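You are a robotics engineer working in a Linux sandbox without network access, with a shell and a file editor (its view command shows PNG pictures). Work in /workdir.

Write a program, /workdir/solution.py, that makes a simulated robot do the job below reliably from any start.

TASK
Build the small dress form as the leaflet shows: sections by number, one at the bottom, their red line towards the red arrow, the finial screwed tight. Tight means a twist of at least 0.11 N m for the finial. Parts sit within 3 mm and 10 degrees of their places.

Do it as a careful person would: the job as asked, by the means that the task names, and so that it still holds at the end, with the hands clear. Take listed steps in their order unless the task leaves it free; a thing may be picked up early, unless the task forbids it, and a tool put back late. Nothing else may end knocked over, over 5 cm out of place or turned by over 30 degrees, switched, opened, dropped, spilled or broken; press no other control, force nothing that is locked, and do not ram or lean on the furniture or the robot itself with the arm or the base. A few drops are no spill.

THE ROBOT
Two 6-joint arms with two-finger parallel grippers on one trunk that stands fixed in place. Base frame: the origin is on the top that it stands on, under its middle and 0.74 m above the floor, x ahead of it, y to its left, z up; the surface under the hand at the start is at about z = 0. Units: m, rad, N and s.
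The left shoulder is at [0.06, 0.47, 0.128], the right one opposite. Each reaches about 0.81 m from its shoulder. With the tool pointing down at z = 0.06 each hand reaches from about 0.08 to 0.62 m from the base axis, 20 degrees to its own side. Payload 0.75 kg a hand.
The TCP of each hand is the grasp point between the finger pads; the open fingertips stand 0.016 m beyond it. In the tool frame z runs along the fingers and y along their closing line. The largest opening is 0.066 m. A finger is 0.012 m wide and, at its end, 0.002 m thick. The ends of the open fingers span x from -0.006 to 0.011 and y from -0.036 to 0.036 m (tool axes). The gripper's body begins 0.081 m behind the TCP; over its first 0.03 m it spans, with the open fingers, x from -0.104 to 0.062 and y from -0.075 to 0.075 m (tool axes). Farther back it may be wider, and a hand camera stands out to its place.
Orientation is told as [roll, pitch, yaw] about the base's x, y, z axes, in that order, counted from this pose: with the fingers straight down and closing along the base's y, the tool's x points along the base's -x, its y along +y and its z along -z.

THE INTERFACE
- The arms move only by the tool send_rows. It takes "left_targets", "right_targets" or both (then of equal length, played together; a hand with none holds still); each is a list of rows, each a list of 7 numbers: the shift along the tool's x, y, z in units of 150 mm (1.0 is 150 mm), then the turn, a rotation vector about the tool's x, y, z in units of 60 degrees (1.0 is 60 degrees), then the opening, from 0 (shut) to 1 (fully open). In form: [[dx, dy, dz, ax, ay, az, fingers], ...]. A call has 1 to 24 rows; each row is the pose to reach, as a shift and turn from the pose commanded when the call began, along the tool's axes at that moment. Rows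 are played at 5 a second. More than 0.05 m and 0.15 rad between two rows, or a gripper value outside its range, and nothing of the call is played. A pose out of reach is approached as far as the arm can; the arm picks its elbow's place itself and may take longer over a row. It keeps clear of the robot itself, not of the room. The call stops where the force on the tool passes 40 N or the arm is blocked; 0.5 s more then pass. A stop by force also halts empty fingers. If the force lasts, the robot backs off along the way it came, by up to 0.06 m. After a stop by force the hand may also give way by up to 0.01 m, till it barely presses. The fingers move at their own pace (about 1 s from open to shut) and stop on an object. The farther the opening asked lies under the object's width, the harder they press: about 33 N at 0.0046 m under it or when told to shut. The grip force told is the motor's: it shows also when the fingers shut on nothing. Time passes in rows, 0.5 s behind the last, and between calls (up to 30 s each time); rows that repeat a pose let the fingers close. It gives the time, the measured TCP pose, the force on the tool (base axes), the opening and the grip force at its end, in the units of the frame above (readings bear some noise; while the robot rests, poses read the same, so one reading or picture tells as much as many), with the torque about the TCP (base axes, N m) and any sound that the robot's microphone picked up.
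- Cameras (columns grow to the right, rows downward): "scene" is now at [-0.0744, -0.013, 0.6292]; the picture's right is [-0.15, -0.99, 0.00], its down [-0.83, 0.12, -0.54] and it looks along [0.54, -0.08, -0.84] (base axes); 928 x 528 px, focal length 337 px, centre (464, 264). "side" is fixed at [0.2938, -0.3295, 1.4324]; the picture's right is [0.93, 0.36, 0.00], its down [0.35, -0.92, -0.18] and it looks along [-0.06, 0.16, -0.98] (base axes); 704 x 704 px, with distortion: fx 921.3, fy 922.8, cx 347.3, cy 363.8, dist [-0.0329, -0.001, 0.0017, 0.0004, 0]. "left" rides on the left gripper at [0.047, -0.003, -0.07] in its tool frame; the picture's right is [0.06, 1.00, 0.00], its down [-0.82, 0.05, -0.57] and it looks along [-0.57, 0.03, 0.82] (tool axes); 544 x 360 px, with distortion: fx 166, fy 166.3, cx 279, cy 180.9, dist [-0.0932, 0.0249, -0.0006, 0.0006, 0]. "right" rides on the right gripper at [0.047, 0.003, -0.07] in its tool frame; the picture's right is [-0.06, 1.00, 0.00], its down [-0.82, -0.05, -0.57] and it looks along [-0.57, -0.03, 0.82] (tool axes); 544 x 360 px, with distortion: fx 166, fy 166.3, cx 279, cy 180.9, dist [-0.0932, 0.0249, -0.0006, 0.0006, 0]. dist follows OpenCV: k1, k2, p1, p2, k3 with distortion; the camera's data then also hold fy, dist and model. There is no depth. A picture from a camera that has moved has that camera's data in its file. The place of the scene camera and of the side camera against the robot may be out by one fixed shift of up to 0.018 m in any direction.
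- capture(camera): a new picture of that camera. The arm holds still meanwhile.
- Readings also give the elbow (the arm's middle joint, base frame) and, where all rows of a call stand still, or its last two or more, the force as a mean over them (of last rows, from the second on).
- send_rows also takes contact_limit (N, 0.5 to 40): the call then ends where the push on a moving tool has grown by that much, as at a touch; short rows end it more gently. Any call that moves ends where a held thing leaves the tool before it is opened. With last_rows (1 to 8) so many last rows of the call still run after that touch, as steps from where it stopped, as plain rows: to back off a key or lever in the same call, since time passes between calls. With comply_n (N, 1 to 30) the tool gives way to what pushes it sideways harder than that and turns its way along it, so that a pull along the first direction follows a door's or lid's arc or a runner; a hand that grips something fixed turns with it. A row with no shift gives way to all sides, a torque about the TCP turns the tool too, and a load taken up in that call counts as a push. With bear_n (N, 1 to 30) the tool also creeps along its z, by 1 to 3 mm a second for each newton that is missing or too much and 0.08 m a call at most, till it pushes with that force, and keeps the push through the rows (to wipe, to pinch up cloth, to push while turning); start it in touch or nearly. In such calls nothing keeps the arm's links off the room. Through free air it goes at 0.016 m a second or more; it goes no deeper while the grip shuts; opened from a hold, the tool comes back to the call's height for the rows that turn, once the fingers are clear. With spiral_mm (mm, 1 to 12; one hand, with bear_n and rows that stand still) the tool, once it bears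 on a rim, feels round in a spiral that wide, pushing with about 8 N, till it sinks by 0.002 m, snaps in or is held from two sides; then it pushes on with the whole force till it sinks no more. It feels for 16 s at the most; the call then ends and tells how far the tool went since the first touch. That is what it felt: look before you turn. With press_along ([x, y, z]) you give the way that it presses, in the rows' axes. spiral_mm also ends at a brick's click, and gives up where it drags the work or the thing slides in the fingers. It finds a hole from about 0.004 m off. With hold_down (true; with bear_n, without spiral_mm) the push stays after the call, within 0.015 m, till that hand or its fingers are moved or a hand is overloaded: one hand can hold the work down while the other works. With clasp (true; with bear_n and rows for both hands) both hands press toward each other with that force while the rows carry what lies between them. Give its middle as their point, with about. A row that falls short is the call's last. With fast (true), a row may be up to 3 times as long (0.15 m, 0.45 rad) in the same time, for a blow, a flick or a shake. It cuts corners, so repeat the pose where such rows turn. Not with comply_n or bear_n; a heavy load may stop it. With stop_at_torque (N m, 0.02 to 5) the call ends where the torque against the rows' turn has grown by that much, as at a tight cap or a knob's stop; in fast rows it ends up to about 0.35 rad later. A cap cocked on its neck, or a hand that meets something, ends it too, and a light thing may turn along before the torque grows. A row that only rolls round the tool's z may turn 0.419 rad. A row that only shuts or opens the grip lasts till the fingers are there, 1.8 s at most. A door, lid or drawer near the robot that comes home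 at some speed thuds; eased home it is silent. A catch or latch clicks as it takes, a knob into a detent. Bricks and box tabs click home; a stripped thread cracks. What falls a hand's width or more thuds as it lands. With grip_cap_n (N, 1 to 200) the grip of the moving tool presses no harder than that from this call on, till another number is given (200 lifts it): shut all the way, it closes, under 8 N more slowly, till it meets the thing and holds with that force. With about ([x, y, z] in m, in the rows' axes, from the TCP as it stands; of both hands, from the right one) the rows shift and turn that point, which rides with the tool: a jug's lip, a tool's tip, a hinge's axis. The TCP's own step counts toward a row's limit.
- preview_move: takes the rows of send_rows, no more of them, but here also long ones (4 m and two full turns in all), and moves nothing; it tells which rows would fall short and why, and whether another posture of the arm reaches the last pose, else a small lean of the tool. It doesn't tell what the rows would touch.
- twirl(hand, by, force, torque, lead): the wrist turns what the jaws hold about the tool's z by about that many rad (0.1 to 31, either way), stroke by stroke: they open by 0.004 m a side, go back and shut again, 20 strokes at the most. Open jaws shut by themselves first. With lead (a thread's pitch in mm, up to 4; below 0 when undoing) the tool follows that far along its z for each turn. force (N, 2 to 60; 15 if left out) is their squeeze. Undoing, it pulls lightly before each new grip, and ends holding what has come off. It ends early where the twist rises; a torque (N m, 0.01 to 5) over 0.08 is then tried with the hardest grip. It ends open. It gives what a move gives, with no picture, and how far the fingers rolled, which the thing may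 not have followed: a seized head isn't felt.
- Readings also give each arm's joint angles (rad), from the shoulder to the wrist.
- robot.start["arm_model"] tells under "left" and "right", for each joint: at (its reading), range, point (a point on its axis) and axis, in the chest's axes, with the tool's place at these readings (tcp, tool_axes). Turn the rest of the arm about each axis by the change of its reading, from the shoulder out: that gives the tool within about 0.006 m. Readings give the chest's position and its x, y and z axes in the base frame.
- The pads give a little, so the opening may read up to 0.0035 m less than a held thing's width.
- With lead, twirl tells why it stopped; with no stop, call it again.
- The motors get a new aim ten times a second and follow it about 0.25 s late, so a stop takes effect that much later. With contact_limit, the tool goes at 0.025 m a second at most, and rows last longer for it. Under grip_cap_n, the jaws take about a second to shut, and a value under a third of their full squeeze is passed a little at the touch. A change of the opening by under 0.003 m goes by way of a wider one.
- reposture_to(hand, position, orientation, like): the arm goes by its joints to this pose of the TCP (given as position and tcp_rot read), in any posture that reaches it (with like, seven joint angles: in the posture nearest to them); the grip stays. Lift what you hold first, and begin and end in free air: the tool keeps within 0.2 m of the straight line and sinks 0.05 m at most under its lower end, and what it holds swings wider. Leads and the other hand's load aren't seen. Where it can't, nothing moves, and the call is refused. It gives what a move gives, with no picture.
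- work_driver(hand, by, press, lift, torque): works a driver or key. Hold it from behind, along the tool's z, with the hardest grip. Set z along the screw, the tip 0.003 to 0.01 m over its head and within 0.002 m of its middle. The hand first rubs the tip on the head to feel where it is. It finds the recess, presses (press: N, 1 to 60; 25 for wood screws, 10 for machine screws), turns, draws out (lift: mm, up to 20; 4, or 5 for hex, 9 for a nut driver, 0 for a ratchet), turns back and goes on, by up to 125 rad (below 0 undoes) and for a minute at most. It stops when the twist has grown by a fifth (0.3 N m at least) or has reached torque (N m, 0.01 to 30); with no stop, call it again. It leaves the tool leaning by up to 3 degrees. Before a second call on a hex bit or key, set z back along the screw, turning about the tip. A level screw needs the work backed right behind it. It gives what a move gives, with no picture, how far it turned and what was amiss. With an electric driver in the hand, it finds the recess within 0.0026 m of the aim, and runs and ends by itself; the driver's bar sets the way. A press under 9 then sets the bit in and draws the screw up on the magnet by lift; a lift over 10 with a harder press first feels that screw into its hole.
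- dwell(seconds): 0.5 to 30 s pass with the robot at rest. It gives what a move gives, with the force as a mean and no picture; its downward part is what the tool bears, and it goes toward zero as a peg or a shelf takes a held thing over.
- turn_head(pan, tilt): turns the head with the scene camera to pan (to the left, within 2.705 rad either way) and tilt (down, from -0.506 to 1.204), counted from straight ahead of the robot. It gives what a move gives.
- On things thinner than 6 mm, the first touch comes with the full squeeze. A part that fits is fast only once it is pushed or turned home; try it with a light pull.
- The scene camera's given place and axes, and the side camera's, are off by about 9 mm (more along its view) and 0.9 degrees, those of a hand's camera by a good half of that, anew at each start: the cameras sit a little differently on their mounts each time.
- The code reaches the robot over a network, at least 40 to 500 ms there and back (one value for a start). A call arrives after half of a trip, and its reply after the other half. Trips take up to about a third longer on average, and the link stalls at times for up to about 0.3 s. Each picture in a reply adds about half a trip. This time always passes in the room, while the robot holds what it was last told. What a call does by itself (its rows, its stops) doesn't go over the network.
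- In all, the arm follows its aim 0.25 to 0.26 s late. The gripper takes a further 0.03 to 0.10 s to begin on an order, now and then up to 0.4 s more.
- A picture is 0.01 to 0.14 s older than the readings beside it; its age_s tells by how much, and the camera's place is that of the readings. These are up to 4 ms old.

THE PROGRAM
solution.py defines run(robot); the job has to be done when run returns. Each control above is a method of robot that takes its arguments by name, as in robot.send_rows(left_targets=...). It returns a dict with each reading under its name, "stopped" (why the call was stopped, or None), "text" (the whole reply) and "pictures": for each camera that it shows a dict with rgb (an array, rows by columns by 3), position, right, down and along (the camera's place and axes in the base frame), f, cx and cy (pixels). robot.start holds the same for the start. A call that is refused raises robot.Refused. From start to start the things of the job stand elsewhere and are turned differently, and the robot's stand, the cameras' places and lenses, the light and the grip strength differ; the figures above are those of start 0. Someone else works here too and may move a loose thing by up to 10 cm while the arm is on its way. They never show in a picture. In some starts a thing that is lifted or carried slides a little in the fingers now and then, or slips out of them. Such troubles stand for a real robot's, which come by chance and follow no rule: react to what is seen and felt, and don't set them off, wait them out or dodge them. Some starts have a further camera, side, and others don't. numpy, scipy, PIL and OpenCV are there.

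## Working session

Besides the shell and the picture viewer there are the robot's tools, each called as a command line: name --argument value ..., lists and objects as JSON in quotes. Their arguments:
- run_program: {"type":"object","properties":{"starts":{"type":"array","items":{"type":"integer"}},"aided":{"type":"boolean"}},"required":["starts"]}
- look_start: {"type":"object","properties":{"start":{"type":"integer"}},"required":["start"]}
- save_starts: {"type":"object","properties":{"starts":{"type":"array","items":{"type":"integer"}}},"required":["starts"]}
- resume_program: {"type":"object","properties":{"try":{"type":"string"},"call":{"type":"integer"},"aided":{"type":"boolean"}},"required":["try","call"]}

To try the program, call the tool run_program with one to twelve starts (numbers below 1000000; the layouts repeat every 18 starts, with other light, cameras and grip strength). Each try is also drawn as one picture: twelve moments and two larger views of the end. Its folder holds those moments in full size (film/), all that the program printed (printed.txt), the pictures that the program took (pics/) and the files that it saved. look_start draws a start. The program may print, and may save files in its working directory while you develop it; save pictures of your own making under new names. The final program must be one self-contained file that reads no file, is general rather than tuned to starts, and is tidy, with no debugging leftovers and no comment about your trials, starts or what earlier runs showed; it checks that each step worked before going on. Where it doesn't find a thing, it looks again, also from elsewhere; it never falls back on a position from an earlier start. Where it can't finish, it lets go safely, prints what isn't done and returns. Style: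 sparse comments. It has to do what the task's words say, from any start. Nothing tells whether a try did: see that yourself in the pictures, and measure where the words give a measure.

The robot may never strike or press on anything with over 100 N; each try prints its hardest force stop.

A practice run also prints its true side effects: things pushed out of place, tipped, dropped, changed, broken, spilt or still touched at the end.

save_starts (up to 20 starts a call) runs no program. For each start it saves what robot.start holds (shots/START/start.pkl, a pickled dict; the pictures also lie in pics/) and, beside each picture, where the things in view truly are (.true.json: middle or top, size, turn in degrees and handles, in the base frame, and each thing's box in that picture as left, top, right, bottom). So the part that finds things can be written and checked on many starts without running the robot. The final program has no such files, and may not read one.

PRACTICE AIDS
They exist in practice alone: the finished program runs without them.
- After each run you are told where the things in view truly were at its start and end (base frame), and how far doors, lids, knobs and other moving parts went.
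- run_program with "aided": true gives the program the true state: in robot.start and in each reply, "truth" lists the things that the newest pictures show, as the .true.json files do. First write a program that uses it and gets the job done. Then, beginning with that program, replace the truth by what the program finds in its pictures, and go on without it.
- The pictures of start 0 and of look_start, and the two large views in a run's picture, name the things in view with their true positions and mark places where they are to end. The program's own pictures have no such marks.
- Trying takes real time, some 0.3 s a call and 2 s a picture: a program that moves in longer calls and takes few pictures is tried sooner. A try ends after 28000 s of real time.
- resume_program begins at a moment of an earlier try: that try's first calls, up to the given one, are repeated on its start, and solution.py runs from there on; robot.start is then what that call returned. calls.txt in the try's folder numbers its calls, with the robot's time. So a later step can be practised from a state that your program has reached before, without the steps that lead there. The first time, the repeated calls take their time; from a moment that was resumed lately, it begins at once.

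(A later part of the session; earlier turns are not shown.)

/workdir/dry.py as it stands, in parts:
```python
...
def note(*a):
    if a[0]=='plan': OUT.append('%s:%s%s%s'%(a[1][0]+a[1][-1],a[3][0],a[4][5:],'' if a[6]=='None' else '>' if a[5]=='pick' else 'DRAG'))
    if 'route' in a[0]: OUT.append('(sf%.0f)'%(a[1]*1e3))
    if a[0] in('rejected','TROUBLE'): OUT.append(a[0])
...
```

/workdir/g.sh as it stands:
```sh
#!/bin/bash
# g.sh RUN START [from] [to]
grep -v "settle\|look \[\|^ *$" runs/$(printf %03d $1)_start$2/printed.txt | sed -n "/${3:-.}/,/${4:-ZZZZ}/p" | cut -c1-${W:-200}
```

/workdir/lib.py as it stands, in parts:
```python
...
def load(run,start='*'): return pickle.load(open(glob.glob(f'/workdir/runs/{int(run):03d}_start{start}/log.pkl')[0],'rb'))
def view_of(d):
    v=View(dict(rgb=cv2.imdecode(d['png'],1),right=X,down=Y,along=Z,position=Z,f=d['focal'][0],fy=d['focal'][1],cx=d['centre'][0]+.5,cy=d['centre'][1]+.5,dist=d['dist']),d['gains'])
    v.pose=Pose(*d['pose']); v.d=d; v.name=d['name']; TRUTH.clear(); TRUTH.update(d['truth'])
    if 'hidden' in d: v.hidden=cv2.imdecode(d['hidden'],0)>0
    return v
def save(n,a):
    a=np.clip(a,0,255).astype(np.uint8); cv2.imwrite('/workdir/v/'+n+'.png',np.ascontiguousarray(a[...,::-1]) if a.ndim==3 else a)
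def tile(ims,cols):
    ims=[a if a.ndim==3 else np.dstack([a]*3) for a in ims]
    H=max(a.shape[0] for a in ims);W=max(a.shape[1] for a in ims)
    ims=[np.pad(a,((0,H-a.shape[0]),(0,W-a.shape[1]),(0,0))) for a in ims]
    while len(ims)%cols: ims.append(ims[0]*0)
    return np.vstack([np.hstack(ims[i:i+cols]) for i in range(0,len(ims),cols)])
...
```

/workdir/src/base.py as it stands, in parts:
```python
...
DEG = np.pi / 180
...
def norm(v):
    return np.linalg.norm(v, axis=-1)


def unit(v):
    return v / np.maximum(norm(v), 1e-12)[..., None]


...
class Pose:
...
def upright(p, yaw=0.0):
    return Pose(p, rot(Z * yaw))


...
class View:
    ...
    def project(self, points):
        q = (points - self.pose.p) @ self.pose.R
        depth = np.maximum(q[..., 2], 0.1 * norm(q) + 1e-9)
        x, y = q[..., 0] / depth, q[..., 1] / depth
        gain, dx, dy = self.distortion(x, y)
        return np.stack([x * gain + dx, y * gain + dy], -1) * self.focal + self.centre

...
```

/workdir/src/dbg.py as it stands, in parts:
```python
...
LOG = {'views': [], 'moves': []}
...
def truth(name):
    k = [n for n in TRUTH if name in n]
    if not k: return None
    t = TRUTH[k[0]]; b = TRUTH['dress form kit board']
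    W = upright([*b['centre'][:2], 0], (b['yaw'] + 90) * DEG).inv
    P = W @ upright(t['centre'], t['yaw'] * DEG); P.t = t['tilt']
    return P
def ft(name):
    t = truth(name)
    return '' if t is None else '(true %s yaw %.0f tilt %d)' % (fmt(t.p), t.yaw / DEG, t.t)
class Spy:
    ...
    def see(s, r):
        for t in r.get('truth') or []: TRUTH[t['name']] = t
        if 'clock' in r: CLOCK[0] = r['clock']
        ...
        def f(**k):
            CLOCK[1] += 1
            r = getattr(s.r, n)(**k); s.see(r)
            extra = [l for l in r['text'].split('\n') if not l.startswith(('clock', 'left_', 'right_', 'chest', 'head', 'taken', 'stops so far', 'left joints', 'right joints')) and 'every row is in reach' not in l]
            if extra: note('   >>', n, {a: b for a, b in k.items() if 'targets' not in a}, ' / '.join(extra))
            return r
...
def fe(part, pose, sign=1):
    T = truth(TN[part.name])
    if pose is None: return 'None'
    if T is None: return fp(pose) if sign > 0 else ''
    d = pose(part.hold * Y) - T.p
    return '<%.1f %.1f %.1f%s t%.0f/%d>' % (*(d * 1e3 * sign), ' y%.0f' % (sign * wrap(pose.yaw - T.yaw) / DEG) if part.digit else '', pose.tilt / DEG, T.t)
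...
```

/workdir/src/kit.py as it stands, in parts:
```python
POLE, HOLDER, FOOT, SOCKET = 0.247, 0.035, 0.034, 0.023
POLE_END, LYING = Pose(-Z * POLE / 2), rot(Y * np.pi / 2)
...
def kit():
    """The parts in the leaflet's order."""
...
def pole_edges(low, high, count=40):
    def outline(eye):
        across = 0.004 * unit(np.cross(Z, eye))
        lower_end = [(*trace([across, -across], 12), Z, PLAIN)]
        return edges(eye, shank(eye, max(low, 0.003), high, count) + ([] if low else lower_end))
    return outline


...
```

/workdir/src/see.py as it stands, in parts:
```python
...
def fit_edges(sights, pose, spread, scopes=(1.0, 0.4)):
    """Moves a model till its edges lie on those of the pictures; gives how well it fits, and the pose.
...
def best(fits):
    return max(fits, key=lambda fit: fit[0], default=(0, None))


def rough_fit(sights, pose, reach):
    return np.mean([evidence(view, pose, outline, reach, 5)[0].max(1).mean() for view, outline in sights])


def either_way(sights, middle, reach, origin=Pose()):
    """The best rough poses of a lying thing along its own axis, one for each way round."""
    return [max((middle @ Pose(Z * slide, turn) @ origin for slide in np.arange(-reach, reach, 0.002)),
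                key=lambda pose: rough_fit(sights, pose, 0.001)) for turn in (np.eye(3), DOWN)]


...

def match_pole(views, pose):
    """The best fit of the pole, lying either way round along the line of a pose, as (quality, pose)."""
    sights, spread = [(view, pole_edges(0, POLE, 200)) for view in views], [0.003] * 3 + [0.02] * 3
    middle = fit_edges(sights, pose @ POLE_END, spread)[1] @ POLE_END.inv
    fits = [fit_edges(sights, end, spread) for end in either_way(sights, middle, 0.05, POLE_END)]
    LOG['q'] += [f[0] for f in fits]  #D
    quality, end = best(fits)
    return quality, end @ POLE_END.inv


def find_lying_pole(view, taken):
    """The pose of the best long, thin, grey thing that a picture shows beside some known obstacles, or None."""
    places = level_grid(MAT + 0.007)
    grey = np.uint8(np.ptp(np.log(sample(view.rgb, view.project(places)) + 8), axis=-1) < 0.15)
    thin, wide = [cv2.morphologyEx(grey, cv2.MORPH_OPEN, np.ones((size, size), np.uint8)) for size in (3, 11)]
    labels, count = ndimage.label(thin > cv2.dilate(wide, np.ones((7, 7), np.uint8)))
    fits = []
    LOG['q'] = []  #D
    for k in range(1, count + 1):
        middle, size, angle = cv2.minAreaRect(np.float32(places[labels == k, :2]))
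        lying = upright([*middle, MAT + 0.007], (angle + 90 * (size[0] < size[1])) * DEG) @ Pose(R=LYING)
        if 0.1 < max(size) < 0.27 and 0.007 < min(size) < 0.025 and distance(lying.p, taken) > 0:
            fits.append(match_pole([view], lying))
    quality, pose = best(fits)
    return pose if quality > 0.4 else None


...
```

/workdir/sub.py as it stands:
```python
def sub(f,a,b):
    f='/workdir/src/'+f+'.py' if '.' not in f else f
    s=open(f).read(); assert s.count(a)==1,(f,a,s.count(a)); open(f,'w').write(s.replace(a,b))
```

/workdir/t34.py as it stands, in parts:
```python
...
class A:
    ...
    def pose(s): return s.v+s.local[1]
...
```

```bash
cd /workdir && cat > t40.py <<'EOF'
from lib import *
ims=[]
for s,ks in ((110,(22,23,26)),(103,(19,20,21))):
    L=load(42,s)
    for k in ks:
        v=view_of(L['views'][k]); print(s,k,v.name,ft('pole'))
        a=np.clip(v.rgb,0,255)
        ims.append(cv2.resize(a,(640,400)))
save('a',tile(ims,3))
EOF
OMP_NUM_THREADS=1 python3 t40.py; W=200 ./g.sh 42 110 MODE "RESULT pole" | head -14; (OMP_NUM_THREADS=1 python3 dry.py $(seq 0 17) > dry_all.txt 2>&1 &)
```

```text
110 22 left (true [83.0 324.0 14.0] yaw -48 tilt 90)
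110 23 left (true [83.0 324.0 14.0] yaw -48 tilt 90)
110 26 left (true [83.0 324.0 14.0] yaw -48 tilt 90)
103 19 scene (true [67.0 160.0 247.0] yaw -90 tilt 1)
103 20 left (true [-62.0 119.0 14.0] yaw -3 tilt 90)
103 21 left (true [-62.0 119.0 14.0] yaw -3 tilt 90)
  32   100s v16 MODE 1
  32   100s v16 CHECKPOINT pole
  33   100s v16 plan pole [69.9 160.2 132.5] yaw 0.0 tilt 0.0 left lean 54 pick None
  38   110s v17 gripped 9.2 [0.2 -0.1 -0.4] <0.2 0.0 -0.5 t0/0>
Trying again: FAULT lay.
  39   113s v17 TROUBLE (true [69.0 160.0 213.0] yaw -90 tilt 0)
  42   114s v19 in hand 0.64 [1.1 1.2 -3.2 | -1.0 0.5 -0.0] err <2.4 -0.2 -3.8 t1/0> gap 9.2
  46   136s v20 set down [0.3 -0.7 4.9 | -0.4 -0.2 -0.0] <0.3 -3.7 -0.1 t90/91>
  50   146s v20 CHECKPOINT pole
  51   146s v20 plan pole [90.0 270.0 14.0] yaw -160.0 tilt 90.0 left lean 54 pick None
  54   153s v21 inspect pole [0.34 0.34] <14.7 -74.0 2.3 t90/90>
  55   153s v21 plan pole [97.7 250.0 16.3] yaw 19.1 tilt 89.8 left lean 54 pick None
  58   163s v22 inspect pole [0.34 0.34] <10.2 -61.2 4.6 t89/90>
  59   163s v22 plan pole [93.2 262.8 18.6] yaw 19.2 tilt 89.0 left lean 54 pick None
```

View /workdir/v/a.png

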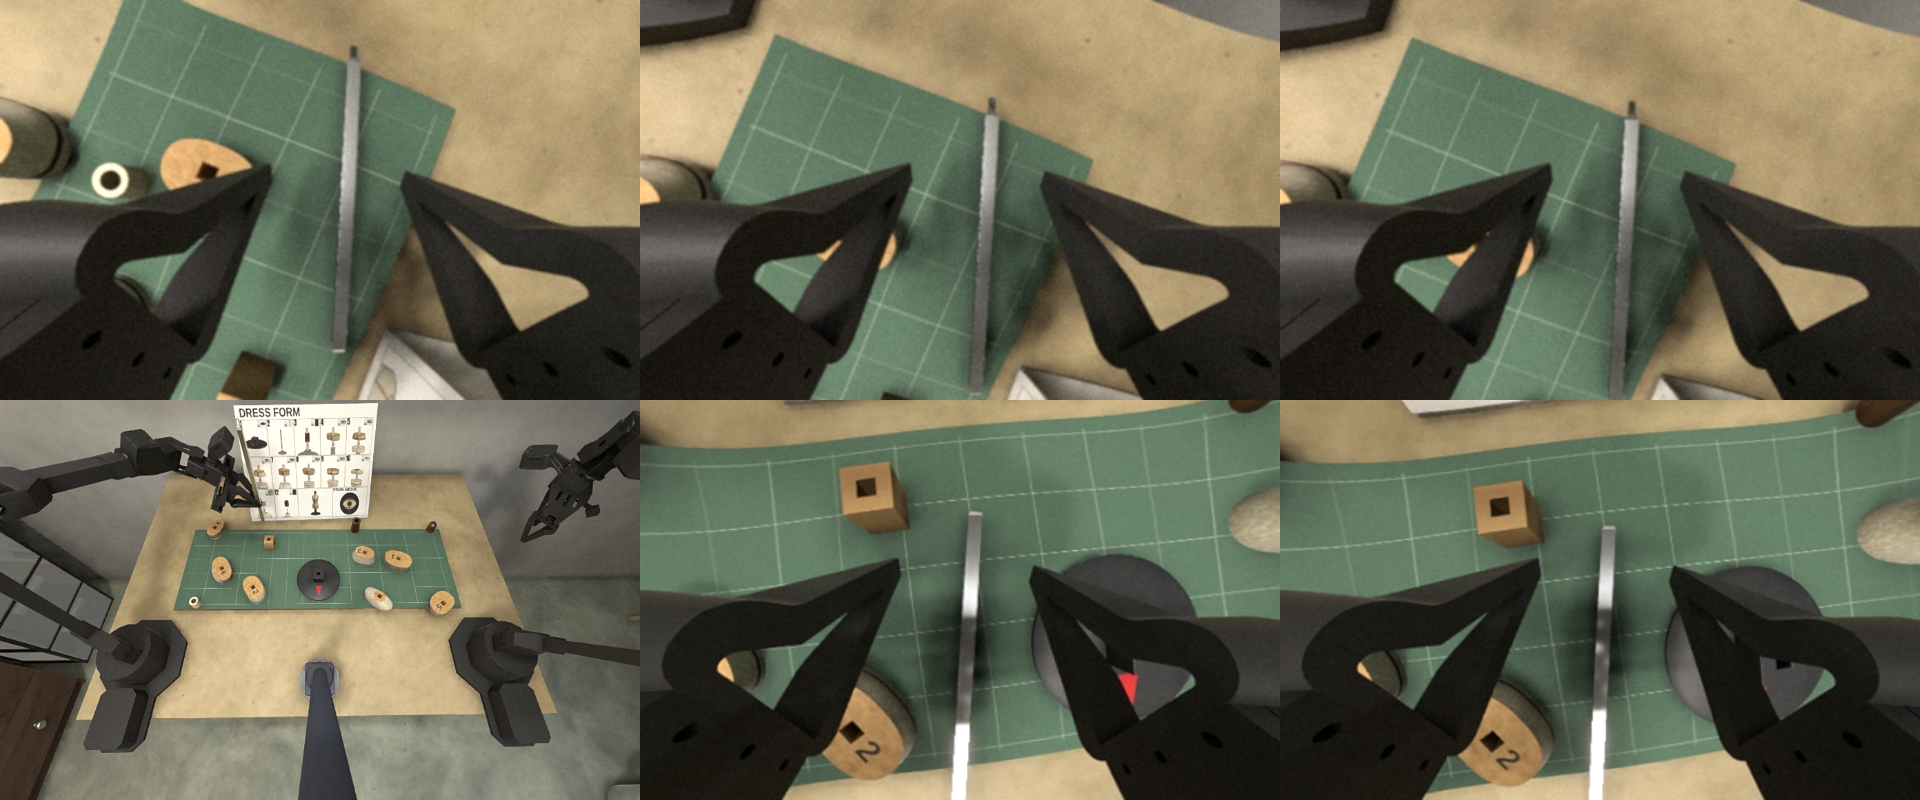

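```bash
cd /workdir && cat t36.py | head -50; cat t37.py | head -40; grep -l "find_lying_pole\|match_pole" t*.py
```

```text
from lib import *
for n,name,sc,cl in pickle.load(open('flip.pkl','rb')):
    K=kit(); P=[p for p in K if p.name==name][0]; P.may_be_upturned=True
    v=view_of(sc); taken=[footprint(p,true_pose(p)) for p in K[1:] if p is not P and true_pose(p)]
    f=find_parts(v,[P],taken).get(P,(0,None)); line='%s %s %.2f %s'%(n,name,f[0],fe(P,f[1]))
    if f[1]:
        c=view_of(cl[0]); q,p=match([v,c],P,P.mark(f[1])); line+=' joint %.2f %s'%(q,fe(P,p))
        P.may_be_upturned=False; line+=' upright %.2f %.2f'%(match([v],P,P.mark(f[1]))[0],match([v,c],P,P.mark(f[1]))[0])
    print(line)
P=kit()[-1]; names=sorted(f.split('/')[-1][:-4] for f in glob.glob('runs/038_start200/pics/4*_scene.png'))
s=pic(38,200,[n for n in names if n>'413'][0],(.332,0))
for n in '417','430','444','458','480':
    c=pic(38,200,n+'_right',(.332,0)); line=n
    for up in False,True:
        P.may_be_upturned=up; f=find_parts(s,[P],[post([-.05,0],[-.05,0],.07,.3),post([.07,.16],[.07,.16],.03,.05)])[P]
        q,p=match([s,c],P,f[1].p); line+=' | scene %.2f t%.0f joint %.2f %s'%(f[0],f[1].tilt/DEG,q,fp(p))
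    print(line,c.fitted)
from lib import *
# upright parts must not be taken as upturned
import collections
R=collections.defaultdict(list)
for f in sorted(glob.glob('runs/030_start*/log.pkl'))[::2]:
    V=pickle.load(open(f,'rb'))['views']
    for k,d in enumerate(V):
        w=d.get('what',[0])
        if w[0]=='inspect' and w[1][:2] in('se','fi') and d['fit']:
            get=lambda d:[t for n,t in d['truth'].items() if TN[w[1]] in n]
            sc=[s for s in V[3:k] if s['name']=='scene' and get(s) and norm(np.subtract(get(s)[0]['centre'],get(d)[0]['centre']))<.0015]
            P=[p for p in kit() if p.name==w[1]][0]; vs=[view_of(x) for x in sc[:1]+[d]]; T=true_pose(P)
            if truth(TN[w[1]]).t>20: continue
            for tag,vv in [('scene',vs[:1]),('joint',vs)] if sc else [('close',vs)]:
                P.may_be_upturned=False; q,p=match(vv,P,P.mark(T)); P.may_be_upturned=True; q2,p2=match(vv,P,P.mark(T))
                R[w[1],tag].append('%s%.2f'%('!' if p2 is None or p2.tilt>.8 else '',q-max(refit(vv,P,p@Pose(R=r),.004)[0] for r in (DOWN,np.diag([1.,-1,-1])))) if p else 'none')
for k in sorted(R): print(k,*R[k])
t32.py
```

```bash
cd /workdir && cat t32.py; python3 - <<'EOF'
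from sub import sub
sub('see','''    sights, spread = [(view, pole_edges(0, POLE, 200)) for view in views], [0.003] * 3 + [0.02] * 3
    middle = fit_edges(sights, pose @ POLE_END, spread)[1] @ POLE_END.inv
    fits = [fit_edges(sights, end, spread) for end in either_way(sights, middle, 0.05, POLE_END)]
    LOG['q'] += [f[0] for f in fits]  #D
    quality, end = best(fits)
    return quality, end @ POLE_END.inv
''','''    whole = [(view, pole_edges(0.003, POLE - 0.02, 100)) for view in views]
    ends = [(view, pole_edges(*span, 12)) for view in views for span in ((0, 0.02), (POLE - 0.02, POLE))]
    shifts = np.outer(np.arange(-0.02, 0.021, 0.002), unit(np.cross(Z, pose.R[:, 2])))
    rough = max(((pose + shift) @ POLE_END for shift in shifts), key=lambda end: rough_fit(whole, end, 0.002))
    quality, end = fit_edges(whole, rough, [0.003] * 3 + [0.02] * 3)
    ways = either_way(ends, end @ POLE_END.inv, 0.07, POLE_END)
    LOG['q'] += [quality] + [rough_fit(ends, end, 0.0005) for end in ways]  #D
    return quality, max(ways, key=lambda end: rough_fit(ends, end, 0.0005)) @ POLE_END.inv
''')
EOF
cat > t41.py <<'EOF'
from lib import *
ims=[]
for r,s in (42,101),(42,103),(42,105),(42,106),(42,109),(42,110),(29,152),(29,4):
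    V=load(r,s)['views']; n=0; last=None
    for k,d in enumerate(V):
        v=view_of(d); T=truth('pole')
        if not T or abs(T.t-90)>10 or T.p[2]>.03: continue
        if v.name=='scene':
            if last is not None and norm(last-T.p)<.002: continue
            last=T.p; p=find_lying_pole(v,[]); sc=v; vs=[v]
        elif d.get('what',[0])[0]=='inspect':
            vs=[v]; whole=[(v,pole_edges(.003,.23,100))]
            p=max((upright(T.p,a*DEG)@Pose(R=LYING) for a in range(0,180,2)),key=lambda p:rough_fit(whole,p@POLE_END,.002))
            LOG['q']=[]; q,p=match_pole(vs,p+np.array([.008,-.01,0]))
        else: continue
        print(r,s,k,v.name,np.round(LOG['q'],2),fe(kit()[0],p),p and np.round(p.R[:2,2],2))
        a=np.ascontiguousarray(np.clip(v.rgb,0,255))
        if p:
            u=v.project(p(Z*POLE/2)); cv2.circle(a,tuple(np.clip(u,-999,2000).astype(int).tolist()),14,(255,0,255),1)
            u=v.project(p(-Z*POLE/2)); cv2.circle(a,tuple(np.clip(u,-999,2000).astype(int).tolist()),14,(0,255,255),1)
        if v.name=='scene':
            u=np.clip(v.project(T.p).astype(int),[120,80],[800,440]); a=a[u[1]-80:u[1]+80,u[0]-120:u[0]+120]
        n+=1
        if n<4: ims.append(cv2.resize(a,(450,300)))
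save('a',tile(ims,4))
EOF
OMP_NUM_THREADS=1 python3 t41.py
```

```text
from lib import *
ims=[]
for n,d in pickle.load(open('lying.pkl','rb')):
    v=view_of(d); T=truth('pole'); t0=time.time(); p=find_lying_pole(v,[]); print(n,np.array(LOG['q']),fe(kit()[0],p),'%.1fs'%(time.time()-t0))
    e=p and p@Pose(-Z*POLE/2)
    ims.append(crop(v,T.p,100,440,pts=p and e(pole_edges(0,POLE,30)(e.inv(v.pose.p))[0])))
save('x',tile(ims,4))
for d in [d for d in load(0,0)['views'] if d['name']=='scene'][::2]:
    find_lying_pole(view_of(d),[]); print(np.array(LOG['q']),end='')
42 101 20 left [0.71 0.45 0.49] <-15.7 -18.9 0.7 t90/90> [-0.65 -0.76]
42 103 20 left [0.71 0.33 0.39] <74.3 -13.6 0.4 t91/90> [ 0.98 -0.18]
42 103 21 left [0.71 0.32 0.38] <74.4 -13.7 1.1 t90/90> [ 0.98 -0.18]
42 105 18 scene [0.51 0.66 0.55] <3.7 0.1 -0.6 t90/90> [0.92 0.39]
42 105 19 left [0.67 0.38 0.36] <1.6 0.8 3.5 t89/90> [0.92 0.39]
42 106 26 scene [0.25 0.33 0.26 0.51 0.6  0.54] <1.0 -0.5 0.4 t90/90> [-0.84  0.54]
42 109 18 scene [0.51 0.55 0.65 0.42 0.47 0.59] <3.5 1.6 0.3 t90/90> [-0.98 -0.18]
42 109 19 left [0.77 0.43 0.36] <17.7 3.5 -2.6 t91/90> [0.98 0.18]
42 110 20 left [0.5  0.38 0.32] <-0.6 1.8 3.1 t89/90> [-0.33  0.94]
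42 110 21 left [0.64 0.52 0.48] <1.0 0.0 -3.0 t90/90> [-0.33  0.94]
42 110 22 left [0.63 0.55 0.49] <1.6 -1.6 -3.0 t90/90> [-0.33  0.94]
42 110 23 left [0.59 0.49 0.48] <2.7 -3.3 -3.4 t90/90> [-0.33  0.94]
42 110 24 left [0.66 0.38 0.43] <13.2 -38.0 2.1 t91/90> [ 0.33 -0.94]
42 110 25 left [0.61 0.53 0.49] <1.7 -1.6 -2.5 t90/90> [-0.33  0.94]
42 110 26 left [0.57 0.48 0.45] <1.3 0.2 -3.4 t90/90> [-0.33  0.94]
29 152 27 scene [0.58 0.63 0.53] <1.2 1.0 0.4 t90/90> [0.18 0.98]
29 4 25 scene [0.49 0.64 0.5 ] <3.8 -0.1 -4.3 t90/93> [0.63 0.77]
```

View /workdir/v/a.png

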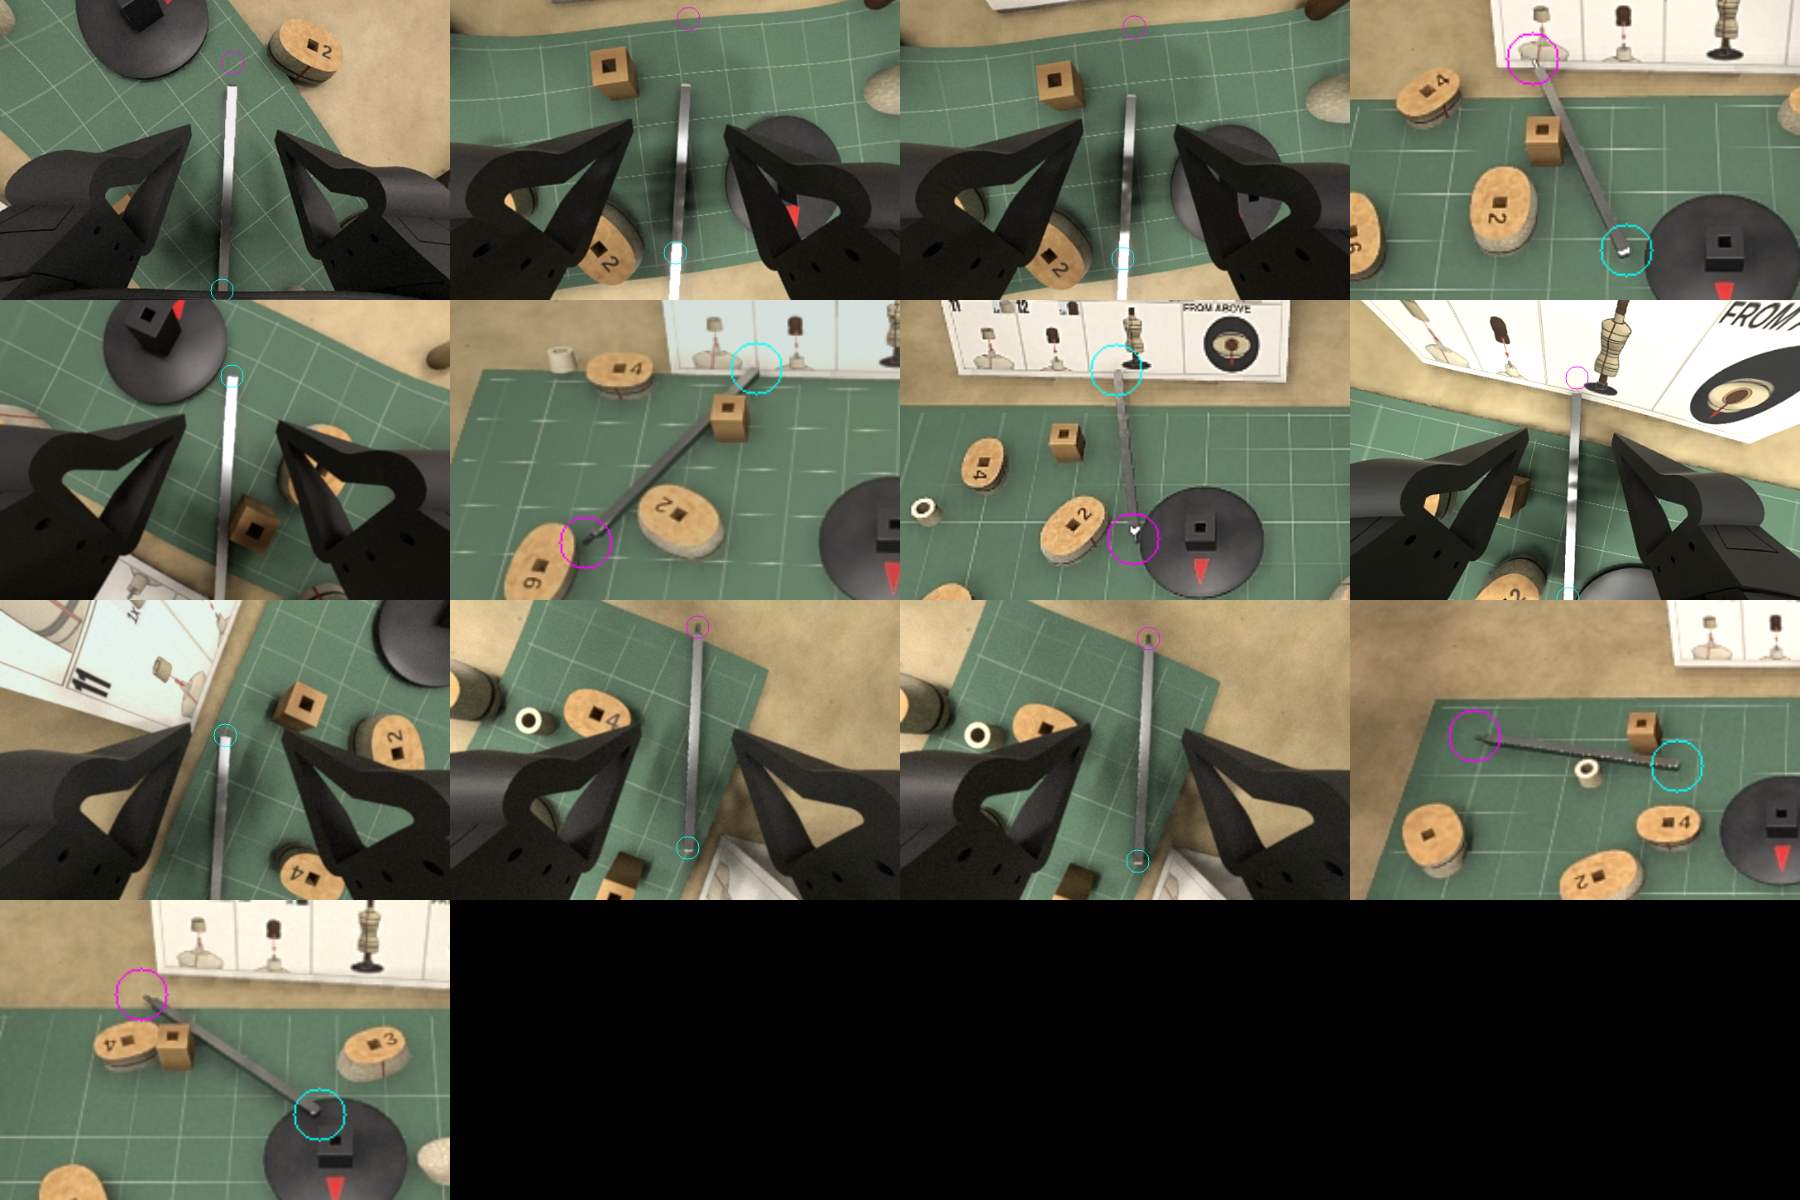

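```bash
cd /workdir && python3 - <<'EOF'
from sub import sub
s=open('src/see.py').read()
a=s.index('def match_pole'); b=s.index('def find_lying_pole')
sub('see',s[a:b],'''def fit_shank(views, pose):
    """As fit_edges, for the long edges of the lying pole."""
    sights = [(view, pole_edges(0.003, POLE - 0.02, 100)) for view in views]
    quality, end = fit_edges(sights, pose @ POLE_END, [0.003, 0.003, 0.002, 0.01, 0.01, 0.02])
    return quality, end @ POLE_END.inv


''')
sub('see','''            fits.append(match_pole([view], lying))
    quality, pose = best(fits)
    return pose if quality > 0.4 else None
''','''            fits.append(fit_shank([view], lying))
    quality, pose = best(fits)
    LOG['q'] = [f[0] for f in fits]  #D
    if quality < 0.4:
        return None
    ends = [(view, pole_edges(low, low + 0.02, 12)) for low in (0, POLE - 0.02)]
    return max(either_way(ends, pose, 0.07, POLE_END), key=lambda end: rough_fit(ends, end, 0.0005)) @ POLE_END.inv
''')
sub('see','''    fits = []
    LOG['q'] = []  #D
''','''    fits = []
''')
sub('bench','''            LOG['q'] = []  #D
            quality, pose = match_pole(views, self.pole.pose)
            note('inspect pole', np.round(LOG['q'], 2), fe(self.pole, pose))  #D
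            self.pole.pose = pose if quality > 0.3 else None
''','''            quality, pose = fit_shank(views, self.pole.pose)
            note('inspect pole %.2f' % quality, fe(self.pole, pose))  #D
            self.pole.pose = pose if quality > 0.42 else None
''')
s=open('t41.py').read()
s=s.replace("LOG['q']=[]; q,p=match_pole(vs,p+np.array([.008,-.01,0]))","q,p=fit_shank(vs+[sc]*(last is not None),p+np.array([.002,-.003,0])); LOG['q']=[q]")
open('t41.py','w').write(s)
EOF
OMP_NUM_THREADS=1 python3 t41.py; OMP_NUM_THREADS=1 python3 t32.py; echo; cat dry_all.txt
```

```text
41_203 [0.56 0.46] <2.6 -0.8 -5.1 t90/93> 0.6s
41_152 [0.55 0.3 ] <2.6 1.0 -3.3 t90/93> 0.6s
41_123 [0.46] <-0.7 0.3 1.7 t90/90> 0.6s
41_8 [0.6 0.4] <2.3 2.3 1.4 t90/90> 0.6s
41_125 [] None 0.1s
29_152 [0.38 0.58] <0.4 0.3 1.1 t90/90> 0.6s
29_4 [0.49] <3.5 0.0 -3.6 t90/93> 0.6s
[][0.57 0.3 ][][0.34][0.04][0.33][][][][0.56][][][0.34][][][0.49][][][][][][0.49][0.55][][0.21][][][][][0.51][0.49][][][0.36][][][][][][0.37][][][][][][0.45][][0.57 0.4 ][0.46]Traceback (most recent call last):
  File "/workdir/t41.py", line 14, in <module>
    q,p=fit_shank(vs+[sc]*(last is not None),p+np.array([.002,-.003,0])); LOG['q']=[q]
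                      ^^
NameError: name 'sc' is not defined. Did you mean: 's'?
```

View /workdir/v/x.png

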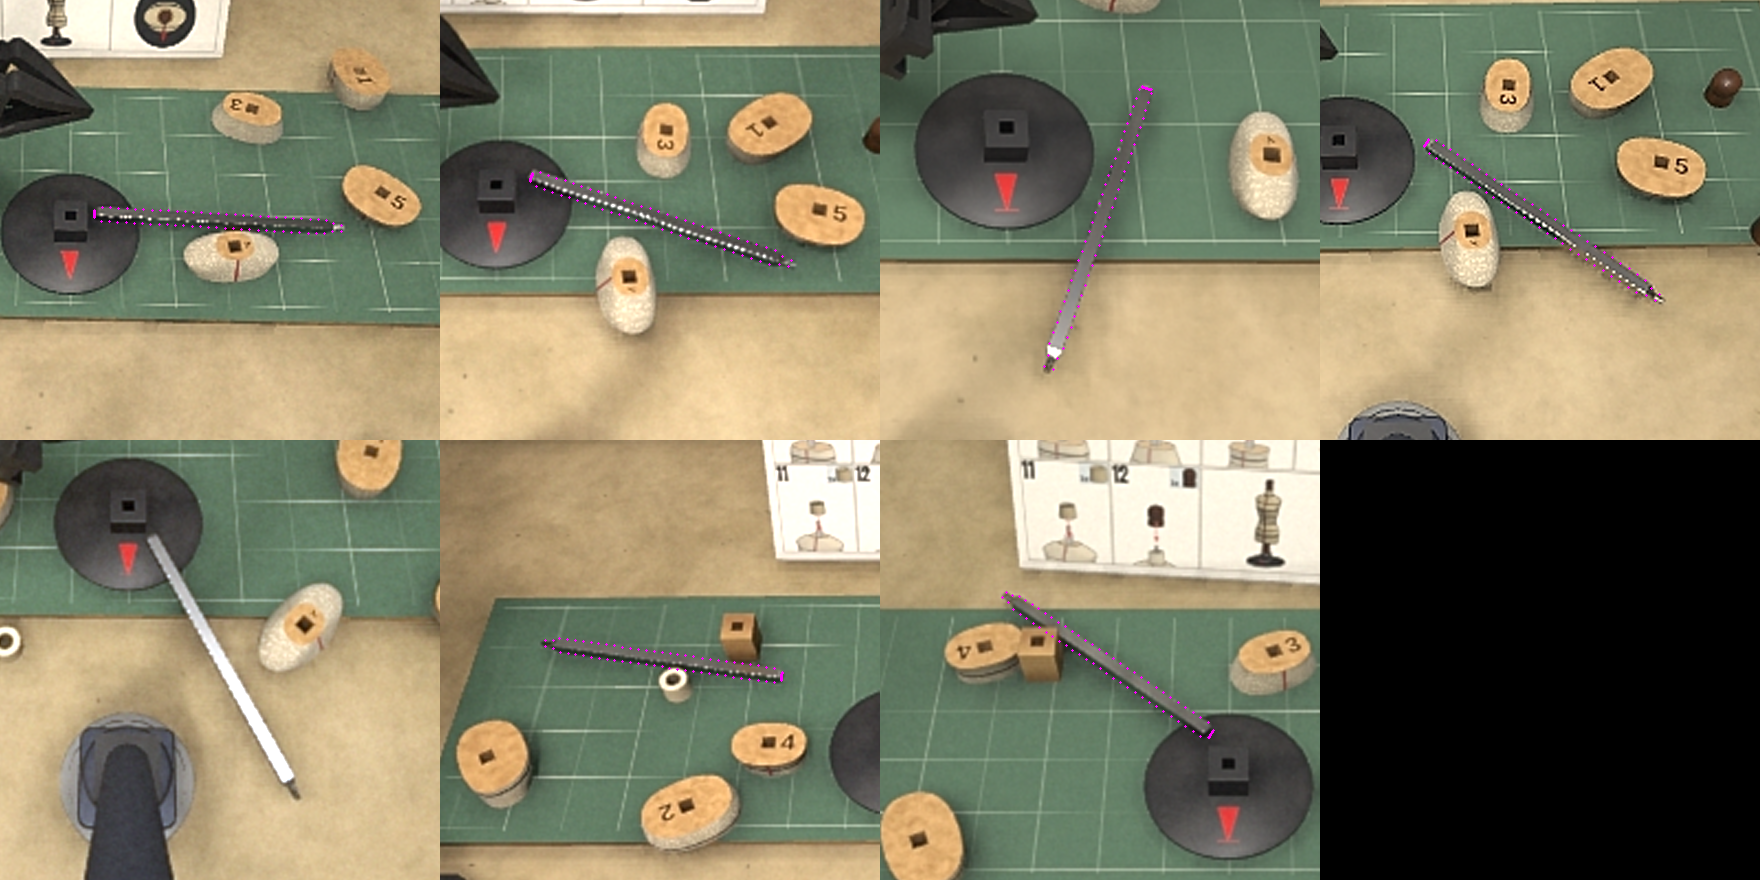

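```bash
cd /workdir; sleep 420; cat dry_all.txt; pgrep -f dry.py
```

```text
0 pe:l54 sr:r56 s1:r0> s1:r56 s2:l0> s2:l56 s3:r56 s4:l0> s4:l42 s5:r0> s5:r42 s6:l0> s6:l42 s7:r42 ne:l42 fl:r54 right50 885s cpu 9
1 pe:l54 sr:r56> sr:r56 s1:r0> s1:r56 s2:l0> s2:l56 s3:r56 s4:l42 s5:r0> s5:r42 s6:l0> s6:l42 s7:r42 ne:l42 fl:r54 right50 620s cpu 9
2 pe:l54 sr:r56 s1:r56 s2:l0> s2:l56 s3:r56 s4:l42 s5:r42 s6:l0> s6:l42 s7:r42 ne:l42 fl:r56> fl:r54 right50 570s cpu 8
3 pe:l54 sr:r56 s1:r56 s2:l0> s2:l56 s3:r0> s3:r56 s4:l0> s4:l42 s5:r42 s6:l42 s7:r42 ne:l42 fl:r45> fl:r54 right50 590s cpu 8
4 pe:l54 sr:r56 s1:r56 s2:l56 s3:r56 s4:l42 s5:r42 s6:l42 s7:r42 ne:l42 fl:r56> fl:r54 right50 521s cpu 8
5 pe:l54 sr:r56 s1:r0> s1:r56 s2:l0> s2:l56 s3:r0> s3:r56 s4:l0> s4:l42 s5:r42 s6:l42 s7:r42 ne:l42 fl:r54 right50 581s cpu 10
6 pe:l54 sr:r56> sr:r56 s1:r0> s1:r56 s2:l0> s2:l56 s3:r56 s4:l0> s4:l42 s5:r0> s5:r42 s6:l26DRAG s6:l0> s6:l42 s7:r0> s7:r42 ne:l42 fl:r45> fl:r54 right50 711s cpu 13
7 pe:l54 sr:r56 s1:r0> s1:r56 s2:l0> s2:l56 s3:r56 s4:l42 s5:r42 s6:l42 s7:r0> s7:r42 ne:l42 fl:r54 right50 580s cpu 9
8 pe:l54 sr:r56 s1:r0> s1:r56 s2:l0> s2:l56 s3:r0> s3:r56 s4:l42 s5:r42 s6:l42 s7:r42 ne:l42 fl:r54 right50 575s cpu 9
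9 pe:l54 sr:r56 s1:r56 s2:l56 s3:r0> s3:r56 s4:l42 s5:r15> s5:r42 s6:l0> s6:l42 s7:r42 ne:l42 fl:r54 right50 570s cpu 10
10 pe:l54 sr:r45> sr:r56 s1:r0> s1:r56 s2:l56 s3:r0> s3:r56 s4:l42 s5:r42 s6:l42 s7:r42 ne:l42 fl:r54 right50 575s cpu 11
11 pe:l54 sr:r56 s1:r56 s2:l0> s2:l56 s3:r0> s3:r56 s4:l42 s5:r42 s6:l42 s7:r42 ne:l42 fl:r54 right50 554s cpu 7
12 pe:l54 sr:r56 s1:r56 s2:l0> s2:l56 s3:r56 s4:l0> s4:l42 s5:r42 s6:l42 s7:r0> s7:r42 ne:l42 fl:r90> fl:r45> fl:r54 right50 629s cpu 10
13 pe:l54 sr:r56 s1:r0> s1:r56 s2:l56 s3:r0> s3:r56 s4:l56 s5:r42 s6:l42 s7:r0> s7:r42 ne:l42 fl:r54 right50 588s cpu 8
14 pe:l54 sr:r56 s1:r56 s2:l0> s2:l56 s3:r0> s3:r56 s4:l42 s5:r42 s6:l0> s6:l42 s7:r42 ne:l42 fl:r54 right50 587s cpu 8
15 pe:l54 sr:r56 s1:r0> s1:r56 s2:l0> s2:l56 s3:r56 s4:l56 s5:r42 s6:l42 s7:r42 ne:l42 fl:r54 right50 551s cpu 8
16 pe:l54 sr:r56 s1:r56 s2:l56 s3:r56 s4:l42 s5:r42 s6:l42 s7:r42 ne:l0> ne:l42 fl:r54 right50 520s cpu 8
17 pe:l54 sr:r56 s1:r56 s2:l0> s2:l56 s3:r0> s3:r56 s4:l42 s5:r0> s5:r42 s6:l42 s7:r0> s7:r42 ne:l42 fl:r54 right50 601s cpu 11
```

```bash
cd /workdir && cp -r src old/src_043 && python3 build.py base dbg arm kit see plan bench job x0 && cat build.py src/x0.py sm.sh near.py
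```

```text
import sys,re,os,glob,pickle,base64
# build.py [final] files...   env CP=run,start,call embeds a checkpoint
args=sys.argv[1:]; final=args[0]=='final'
if final: args=args[1:]
txt='\n\n'.join(open(f'src/{a}.py').read().strip('\n')+'\n' for a in args)
if final: txt=''.join(l for l in txt.splitlines(True) if not l.rstrip().endswith('#D'))
elif os.environ.get('CP'):
    r,s,c=os.environ['CP'].split(',')
    cp=pickle.load(open(glob.glob(f'runs/{int(r):03d}_start{s}*/log.pkl')[0],'rb'))['cp'][int(c)]
    txt+='\nimport base64\nCP = pickle.loads(base64.b64decode(%r))\n'%base64.b64encode(pickle.dumps(cp))
else: txt+='\nCP = None\n'
open(os.environ.get('OUT','solution.py'),'w').write(txt)
compile(txt,'s','exec')
plain_run = run
def run(robot):
    import traceback
    try: plain_run(robot)
    except Exception: traceback.print_exc(file=__import__('sys').stdout)
    finally: dump(); print(' ' * 2500 + '.')
#!/bin/bash
for d in runs/$(printf %03d $1)_start*; do s=${d##*start}; echo "== $s $(grep -c ' stroke ' $d/printed.txt) strokes; last: $(grep ' stroke ' $d/printed.txt | tail -n +22 | awk '{printf "%s/%s/%s ", $6,$7,$11}') squeezes $(grep -c squeeze $d/printed.txt)"; grep "Trying\|heard\|FOOT\|Stopped\|no longer\|Traceback\|Error\|dragged\|rejected\|shortfall" $d/printed.txt | cut -c1-140 | uniq -c -f3 | head -${N:-8}; done
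import re,glob,sys,collections,numpy as np
S=collections.defaultdict(list)
num=lambda s:[float(x) for x in re.findall(r'-?\d+\.?\d*',s)]
for r in sys.argv[1:]:
  for f in sorted(glob.glob(f'runs/{int(r):03d}_start*/printed.txt')):
    tag=f.split('/')[1].replace('_start',':').lstrip('0'); part='-'
    if tag in ('30:114','34:126'): continue
    probes=collections.Counter(); plans=collections.Counter()
    for l in open(f):
        w=l.split(); t=' '.join(w[3:]); 
        if t.startswith('CHECKPOINT'): part=t[11:].replace('ection ','')
        if not w: continue
        k=f'{tag}@{w[0]}/{part}'
        e=re.findall(r'<(.*?)>',t)
        if t.startswith('plan'): plans[part]+=1
        if t.startswith('gripped') and e:
            n=num(e[0]); S['grip err'].append((-np.linalg.norm(n[:3]),k)); S['grip tilt'].append((-abs(n[-1]-n[-2]),k)); S['grip miss'].append((-np.linalg.norm(num(t)[1:4]),k))
        if t.startswith('in hand'):
            S['hand q'].append((num(t)[0],k)); probes[part]+=1
            if e: n=num(e[0]); S['hand err'].append((-np.linalg.norm(n[:3]),k))
        if t.startswith('inspect'): S['inspect q'].append((float(re.findall(r'\d\.\d\d',t)[1]),k))
        if t.startswith('PLACED'):
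            q=float(re.findall(r'\d\.\d\d',t)[0]); m=num(re.findall(r'\[(.*?)\]',t)[0]); S['placed q'].append((q,k))
            if 'finial' not in t: S['placed z'].append((-abs(m[2]),k))
            S['placed yaw'].append((-abs(m[5]),k))
        if t.startswith('set down'): S['down z'].append((-num(t)[2],k))
        if t.startswith('tip'): S['tip err'].append((-np.linalg.norm(num(t)[4:6]),k))
        if t.startswith('seated'): S['seated z'].append((-abs(num(t)[2]),k))
        if t.startswith('low'): S['low z'].append((-num(t)[2],k))
        if t.startswith('route shortfall'): S['shortfall'].append((-num(t)[0]*1e3,k))
    for p,n in probes.items(): S['probes'].append((-n,tag+'/'+p))
    for p,n in plans.items(): S['plans'].append((-n,tag+'/'+p))
for k,v in S.items():
    v.sort(); print(k,len(v),'med %.2f'%abs(v[len(v)//2][0]),' '.join('%.2f %s,'%(abs(a),b) for a,b in v[:5]))
```

run_program --starts '[221,222,223,224,225,226,227,228,229,230,231,232]' --aided true

```text
start 221: the program ran to its end; ended at 1303 s after 490 calls; force stops 0; side effects: none; picture: runs/043_start221/film.png
truly, at the start (base frame, m): wooden spacer middle [0.051, -0.248, 0.02], turned -120.0 degrees; thigh section middle [0.483, -0.318, 0.018], turned -175.0 degrees; hip section middle [0.283, 0.199, 0.02], turned -153.0 degrees; belly section middle [0.426, -0.191, 0.02], turned 73.0 degrees; waist section middle [0.397, 0.264, 0.02], turned -35.0 degrees; rib section middle [0.319, -0.305, 0.02], turned -130.0 degrees; bust section middle [0.25, 0.342, 0.02], turned 55.0 degrees; shoulder section middle [0.262, -0.155, 0.02], turned -80.0 degrees; neck piece middle [0.446, 0.333, 0.018], turned 32.0 degrees; square pole middle [0.402, 0.16, 0.133], turned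 -90.0 degrees; finial middle [0.415, -0.415, 0.025], turned 149.0 degrees; form foot middle [0.282, 0.0, 0.026], turned -90.0 degrees; dress form kit board middle [0.332, 0.0, 0.022], turned -90.0 degrees; dress form leaflet middle [0.614, 0.038, 0.133], turned -89.0 degrees
truly, at the end (base frame, m): wooden spacer middle [0.281, 0.001, 0.063], turned 134.0 degrees; thigh section middle [0.283, 0.0, 0.094], turned -94.0 degrees; hip section middle [0.283, 0.0, 0.116], turned -94.0 degrees; belly section middle [0.282, 0.0, 0.138], turned -95.0 degrees; waist section middle [0.28, 0.0, 0.16], turned -95.0 degrees; rib section middle [0.276, 0.001, 0.181], turned -94.0 degrees; bust section middle [0.277, 0.001, 0.203], turned -96.0 degrees; shoulder section middle [0.28, 0.001, 0.225], turned -94.0 degrees; neck piece middle [0.281, 0.0, 0.245], turned -107.0 degrees; square pole middle [0.281, 0.0, 0.143], turned -93.0 degrees; finial middle [0.28, 0.0, 0.272], turned 132.0 degrees
                                                                                                                                                                                                                                                                                                                                                                                                                                                                                                                                                                                                                                                                                                                                                                                                                                                                                                                                                                                                                                                                                                                                                                                                                                                                                                                                                                                                                                                  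                                                                                                                                                                                                                                                                                                                                                                                                                                                                                                                                                                                                                                                                                                                                                                                                                                                                                                                                                                                                                                                                                                                                                .

start 222: the program ran to its end; ended at 1378 s after 536 calls; force stops 0; side effects: none; picture: runs/043_start222/film.png
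truly, at the start (base frame, m): wooden spacer middle [0.448, -0.203, 0.015], turned 87.0 degrees; thigh section middle [0.322, -0.172, 0.02], turned 65.0 degrees; hip section middle [0.237, 0.193, 0.02], turned 101.0 degrees; belly section middle [0.38, -0.045, 0.02], turned -156.0 degrees; waist section middle [0.338, 0.426, 0.02], turned -5.0 degrees; rib section middle [0.237, -0.312, 0.02], turned 51.0 degrees; bust section middle [0.131, 0.33, 0.018], turned 41.0 degrees; shoulder section middle [0.215, -0.149, 0.02], turned 83.0 degrees; neck piece middle [0.416, 0.382, 0.018], turned 102.0 degrees; square pole middle [0.352, 0.21, 0.133], turned -90.0 degrees; finial middle [0.336, -0.411, 0.013], turned 176.0 degrees; form foot middle [0.232, 0.05, 0.026], turned -90.0 degrees; dress form kit board middle [0.282, 0.05, 0.022], turned -90.0 degrees; dress form leaflet middle [0.54, 0.121, 0.133], turned -91.0 degrees
truly, at the end (base frame, m): wooden spacer middle [0.232, 0.05, 0.063], turned 96.0 degrees; thigh section middle [0.234, 0.05, 0.094], turned -91.0 degrees; hip section middle [0.234, 0.05, 0.116], turned -91.0 degrees; belly section middle [0.233, 0.05, 0.138], turned -91.0 degrees; waist section middle [0.23, 0.05, 0.16], turned -91.0 degrees; rib section middle [0.227, 0.05, 0.181], turned -91.0 degrees; bust section middle [0.227, 0.05, 0.203], turned -92.0 degrees; shoulder section middle [0.231, 0.05, 0.225], turned -90.0 degrees; neck piece middle [0.232, 0.05, 0.245], turned 88.0 degrees; square pole middle [0.232, 0.05, 0.143], turned -90.0 degrees; finial middle [0.232, 0.05, 0.272], turned 158.0 degrees
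                                                                                                                                                                                                                                                                                                                                                                                                                                                                                                                                                                                                                                                                                                                                                                                                                                                                                                                                                                                                                                                                                                                                                                                                                                                                                                                                                                                                                                                                                                                                                                                                                                                                                                                                                                                                                                                                                                                                                                                                                                                                                                                                                                                                                                                                                                                                                                                                                                                                                                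                                                                                                  .

start 223: the program ran to its end; ended at 1358 s after 583 calls; force stops 0; side effects: none; picture: runs/043_start223/film.png
truly, at the start (base frame, m): wooden spacer middle [0.098, -0.121, 0.02], turned 4.0 degrees; thigh section middle [0.379, -0.399, 0.02], turned 4.0 degrees; hip section middle [0.245, 0.119, 0.02], turned -174.0 degrees; belly section middle [0.373, -0.188, 0.02], turned 177.0 degrees; waist section middle [0.359, 0.214, 0.02], turned -124.0 degrees; rib section middle [0.168, -0.371, 0.02], turned 12.0 degrees; bust section middle [0.261, 0.26, 0.02], turned 118.0 degrees; shoulder section middle [0.241, -0.263, 0.02], turned -133.0 degrees; neck piece middle [0.319, 0.371, 0.018], turned -28.0 degrees; square pole middle [0.352, 0.11, 0.133], turned -90.0 degrees; finial middle [0.218, -0.576, 0.016], turned -74.0 degrees; dress form kit board middle [0.282, -0.05, 0.022], turned -90.0 degrees; dress form leaflet middle [0.542, -0.055, 0.133], turned -89.0 degrees; form foot middle [0.232, -0.05, 0.026], turned -90.0 degrees
truly, at the end (base frame, m): wooden spacer middle [0.232, -0.05, 0.063], turned 94.0 degrees; thigh section middle [0.234, -0.05, 0.094], turned -93.0 degrees; hip section middle [0.234, -0.05, 0.116], turned -92.0 degrees; belly section middle [0.232, -0.05, 0.138], turned -92.0 degrees; waist section middle [0.23, -0.05, 0.16], turned -92.0 degrees; rib section middle [0.227, -0.05, 0.181], turned -93.0 degrees; bust section middle [0.228, -0.05, 0.203], turned -92.0 degrees; shoulder section middle [0.231, -0.05, 0.225], turned -93.0 degrees; neck piece middle [0.232, -0.05, 0.245], turned -167.0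 degrees; square pole middle [0.232, -0.05, 0.143], turned -93.0 degrees; finial middle [0.232, -0.05, 0.272], turned 145.0 degrees
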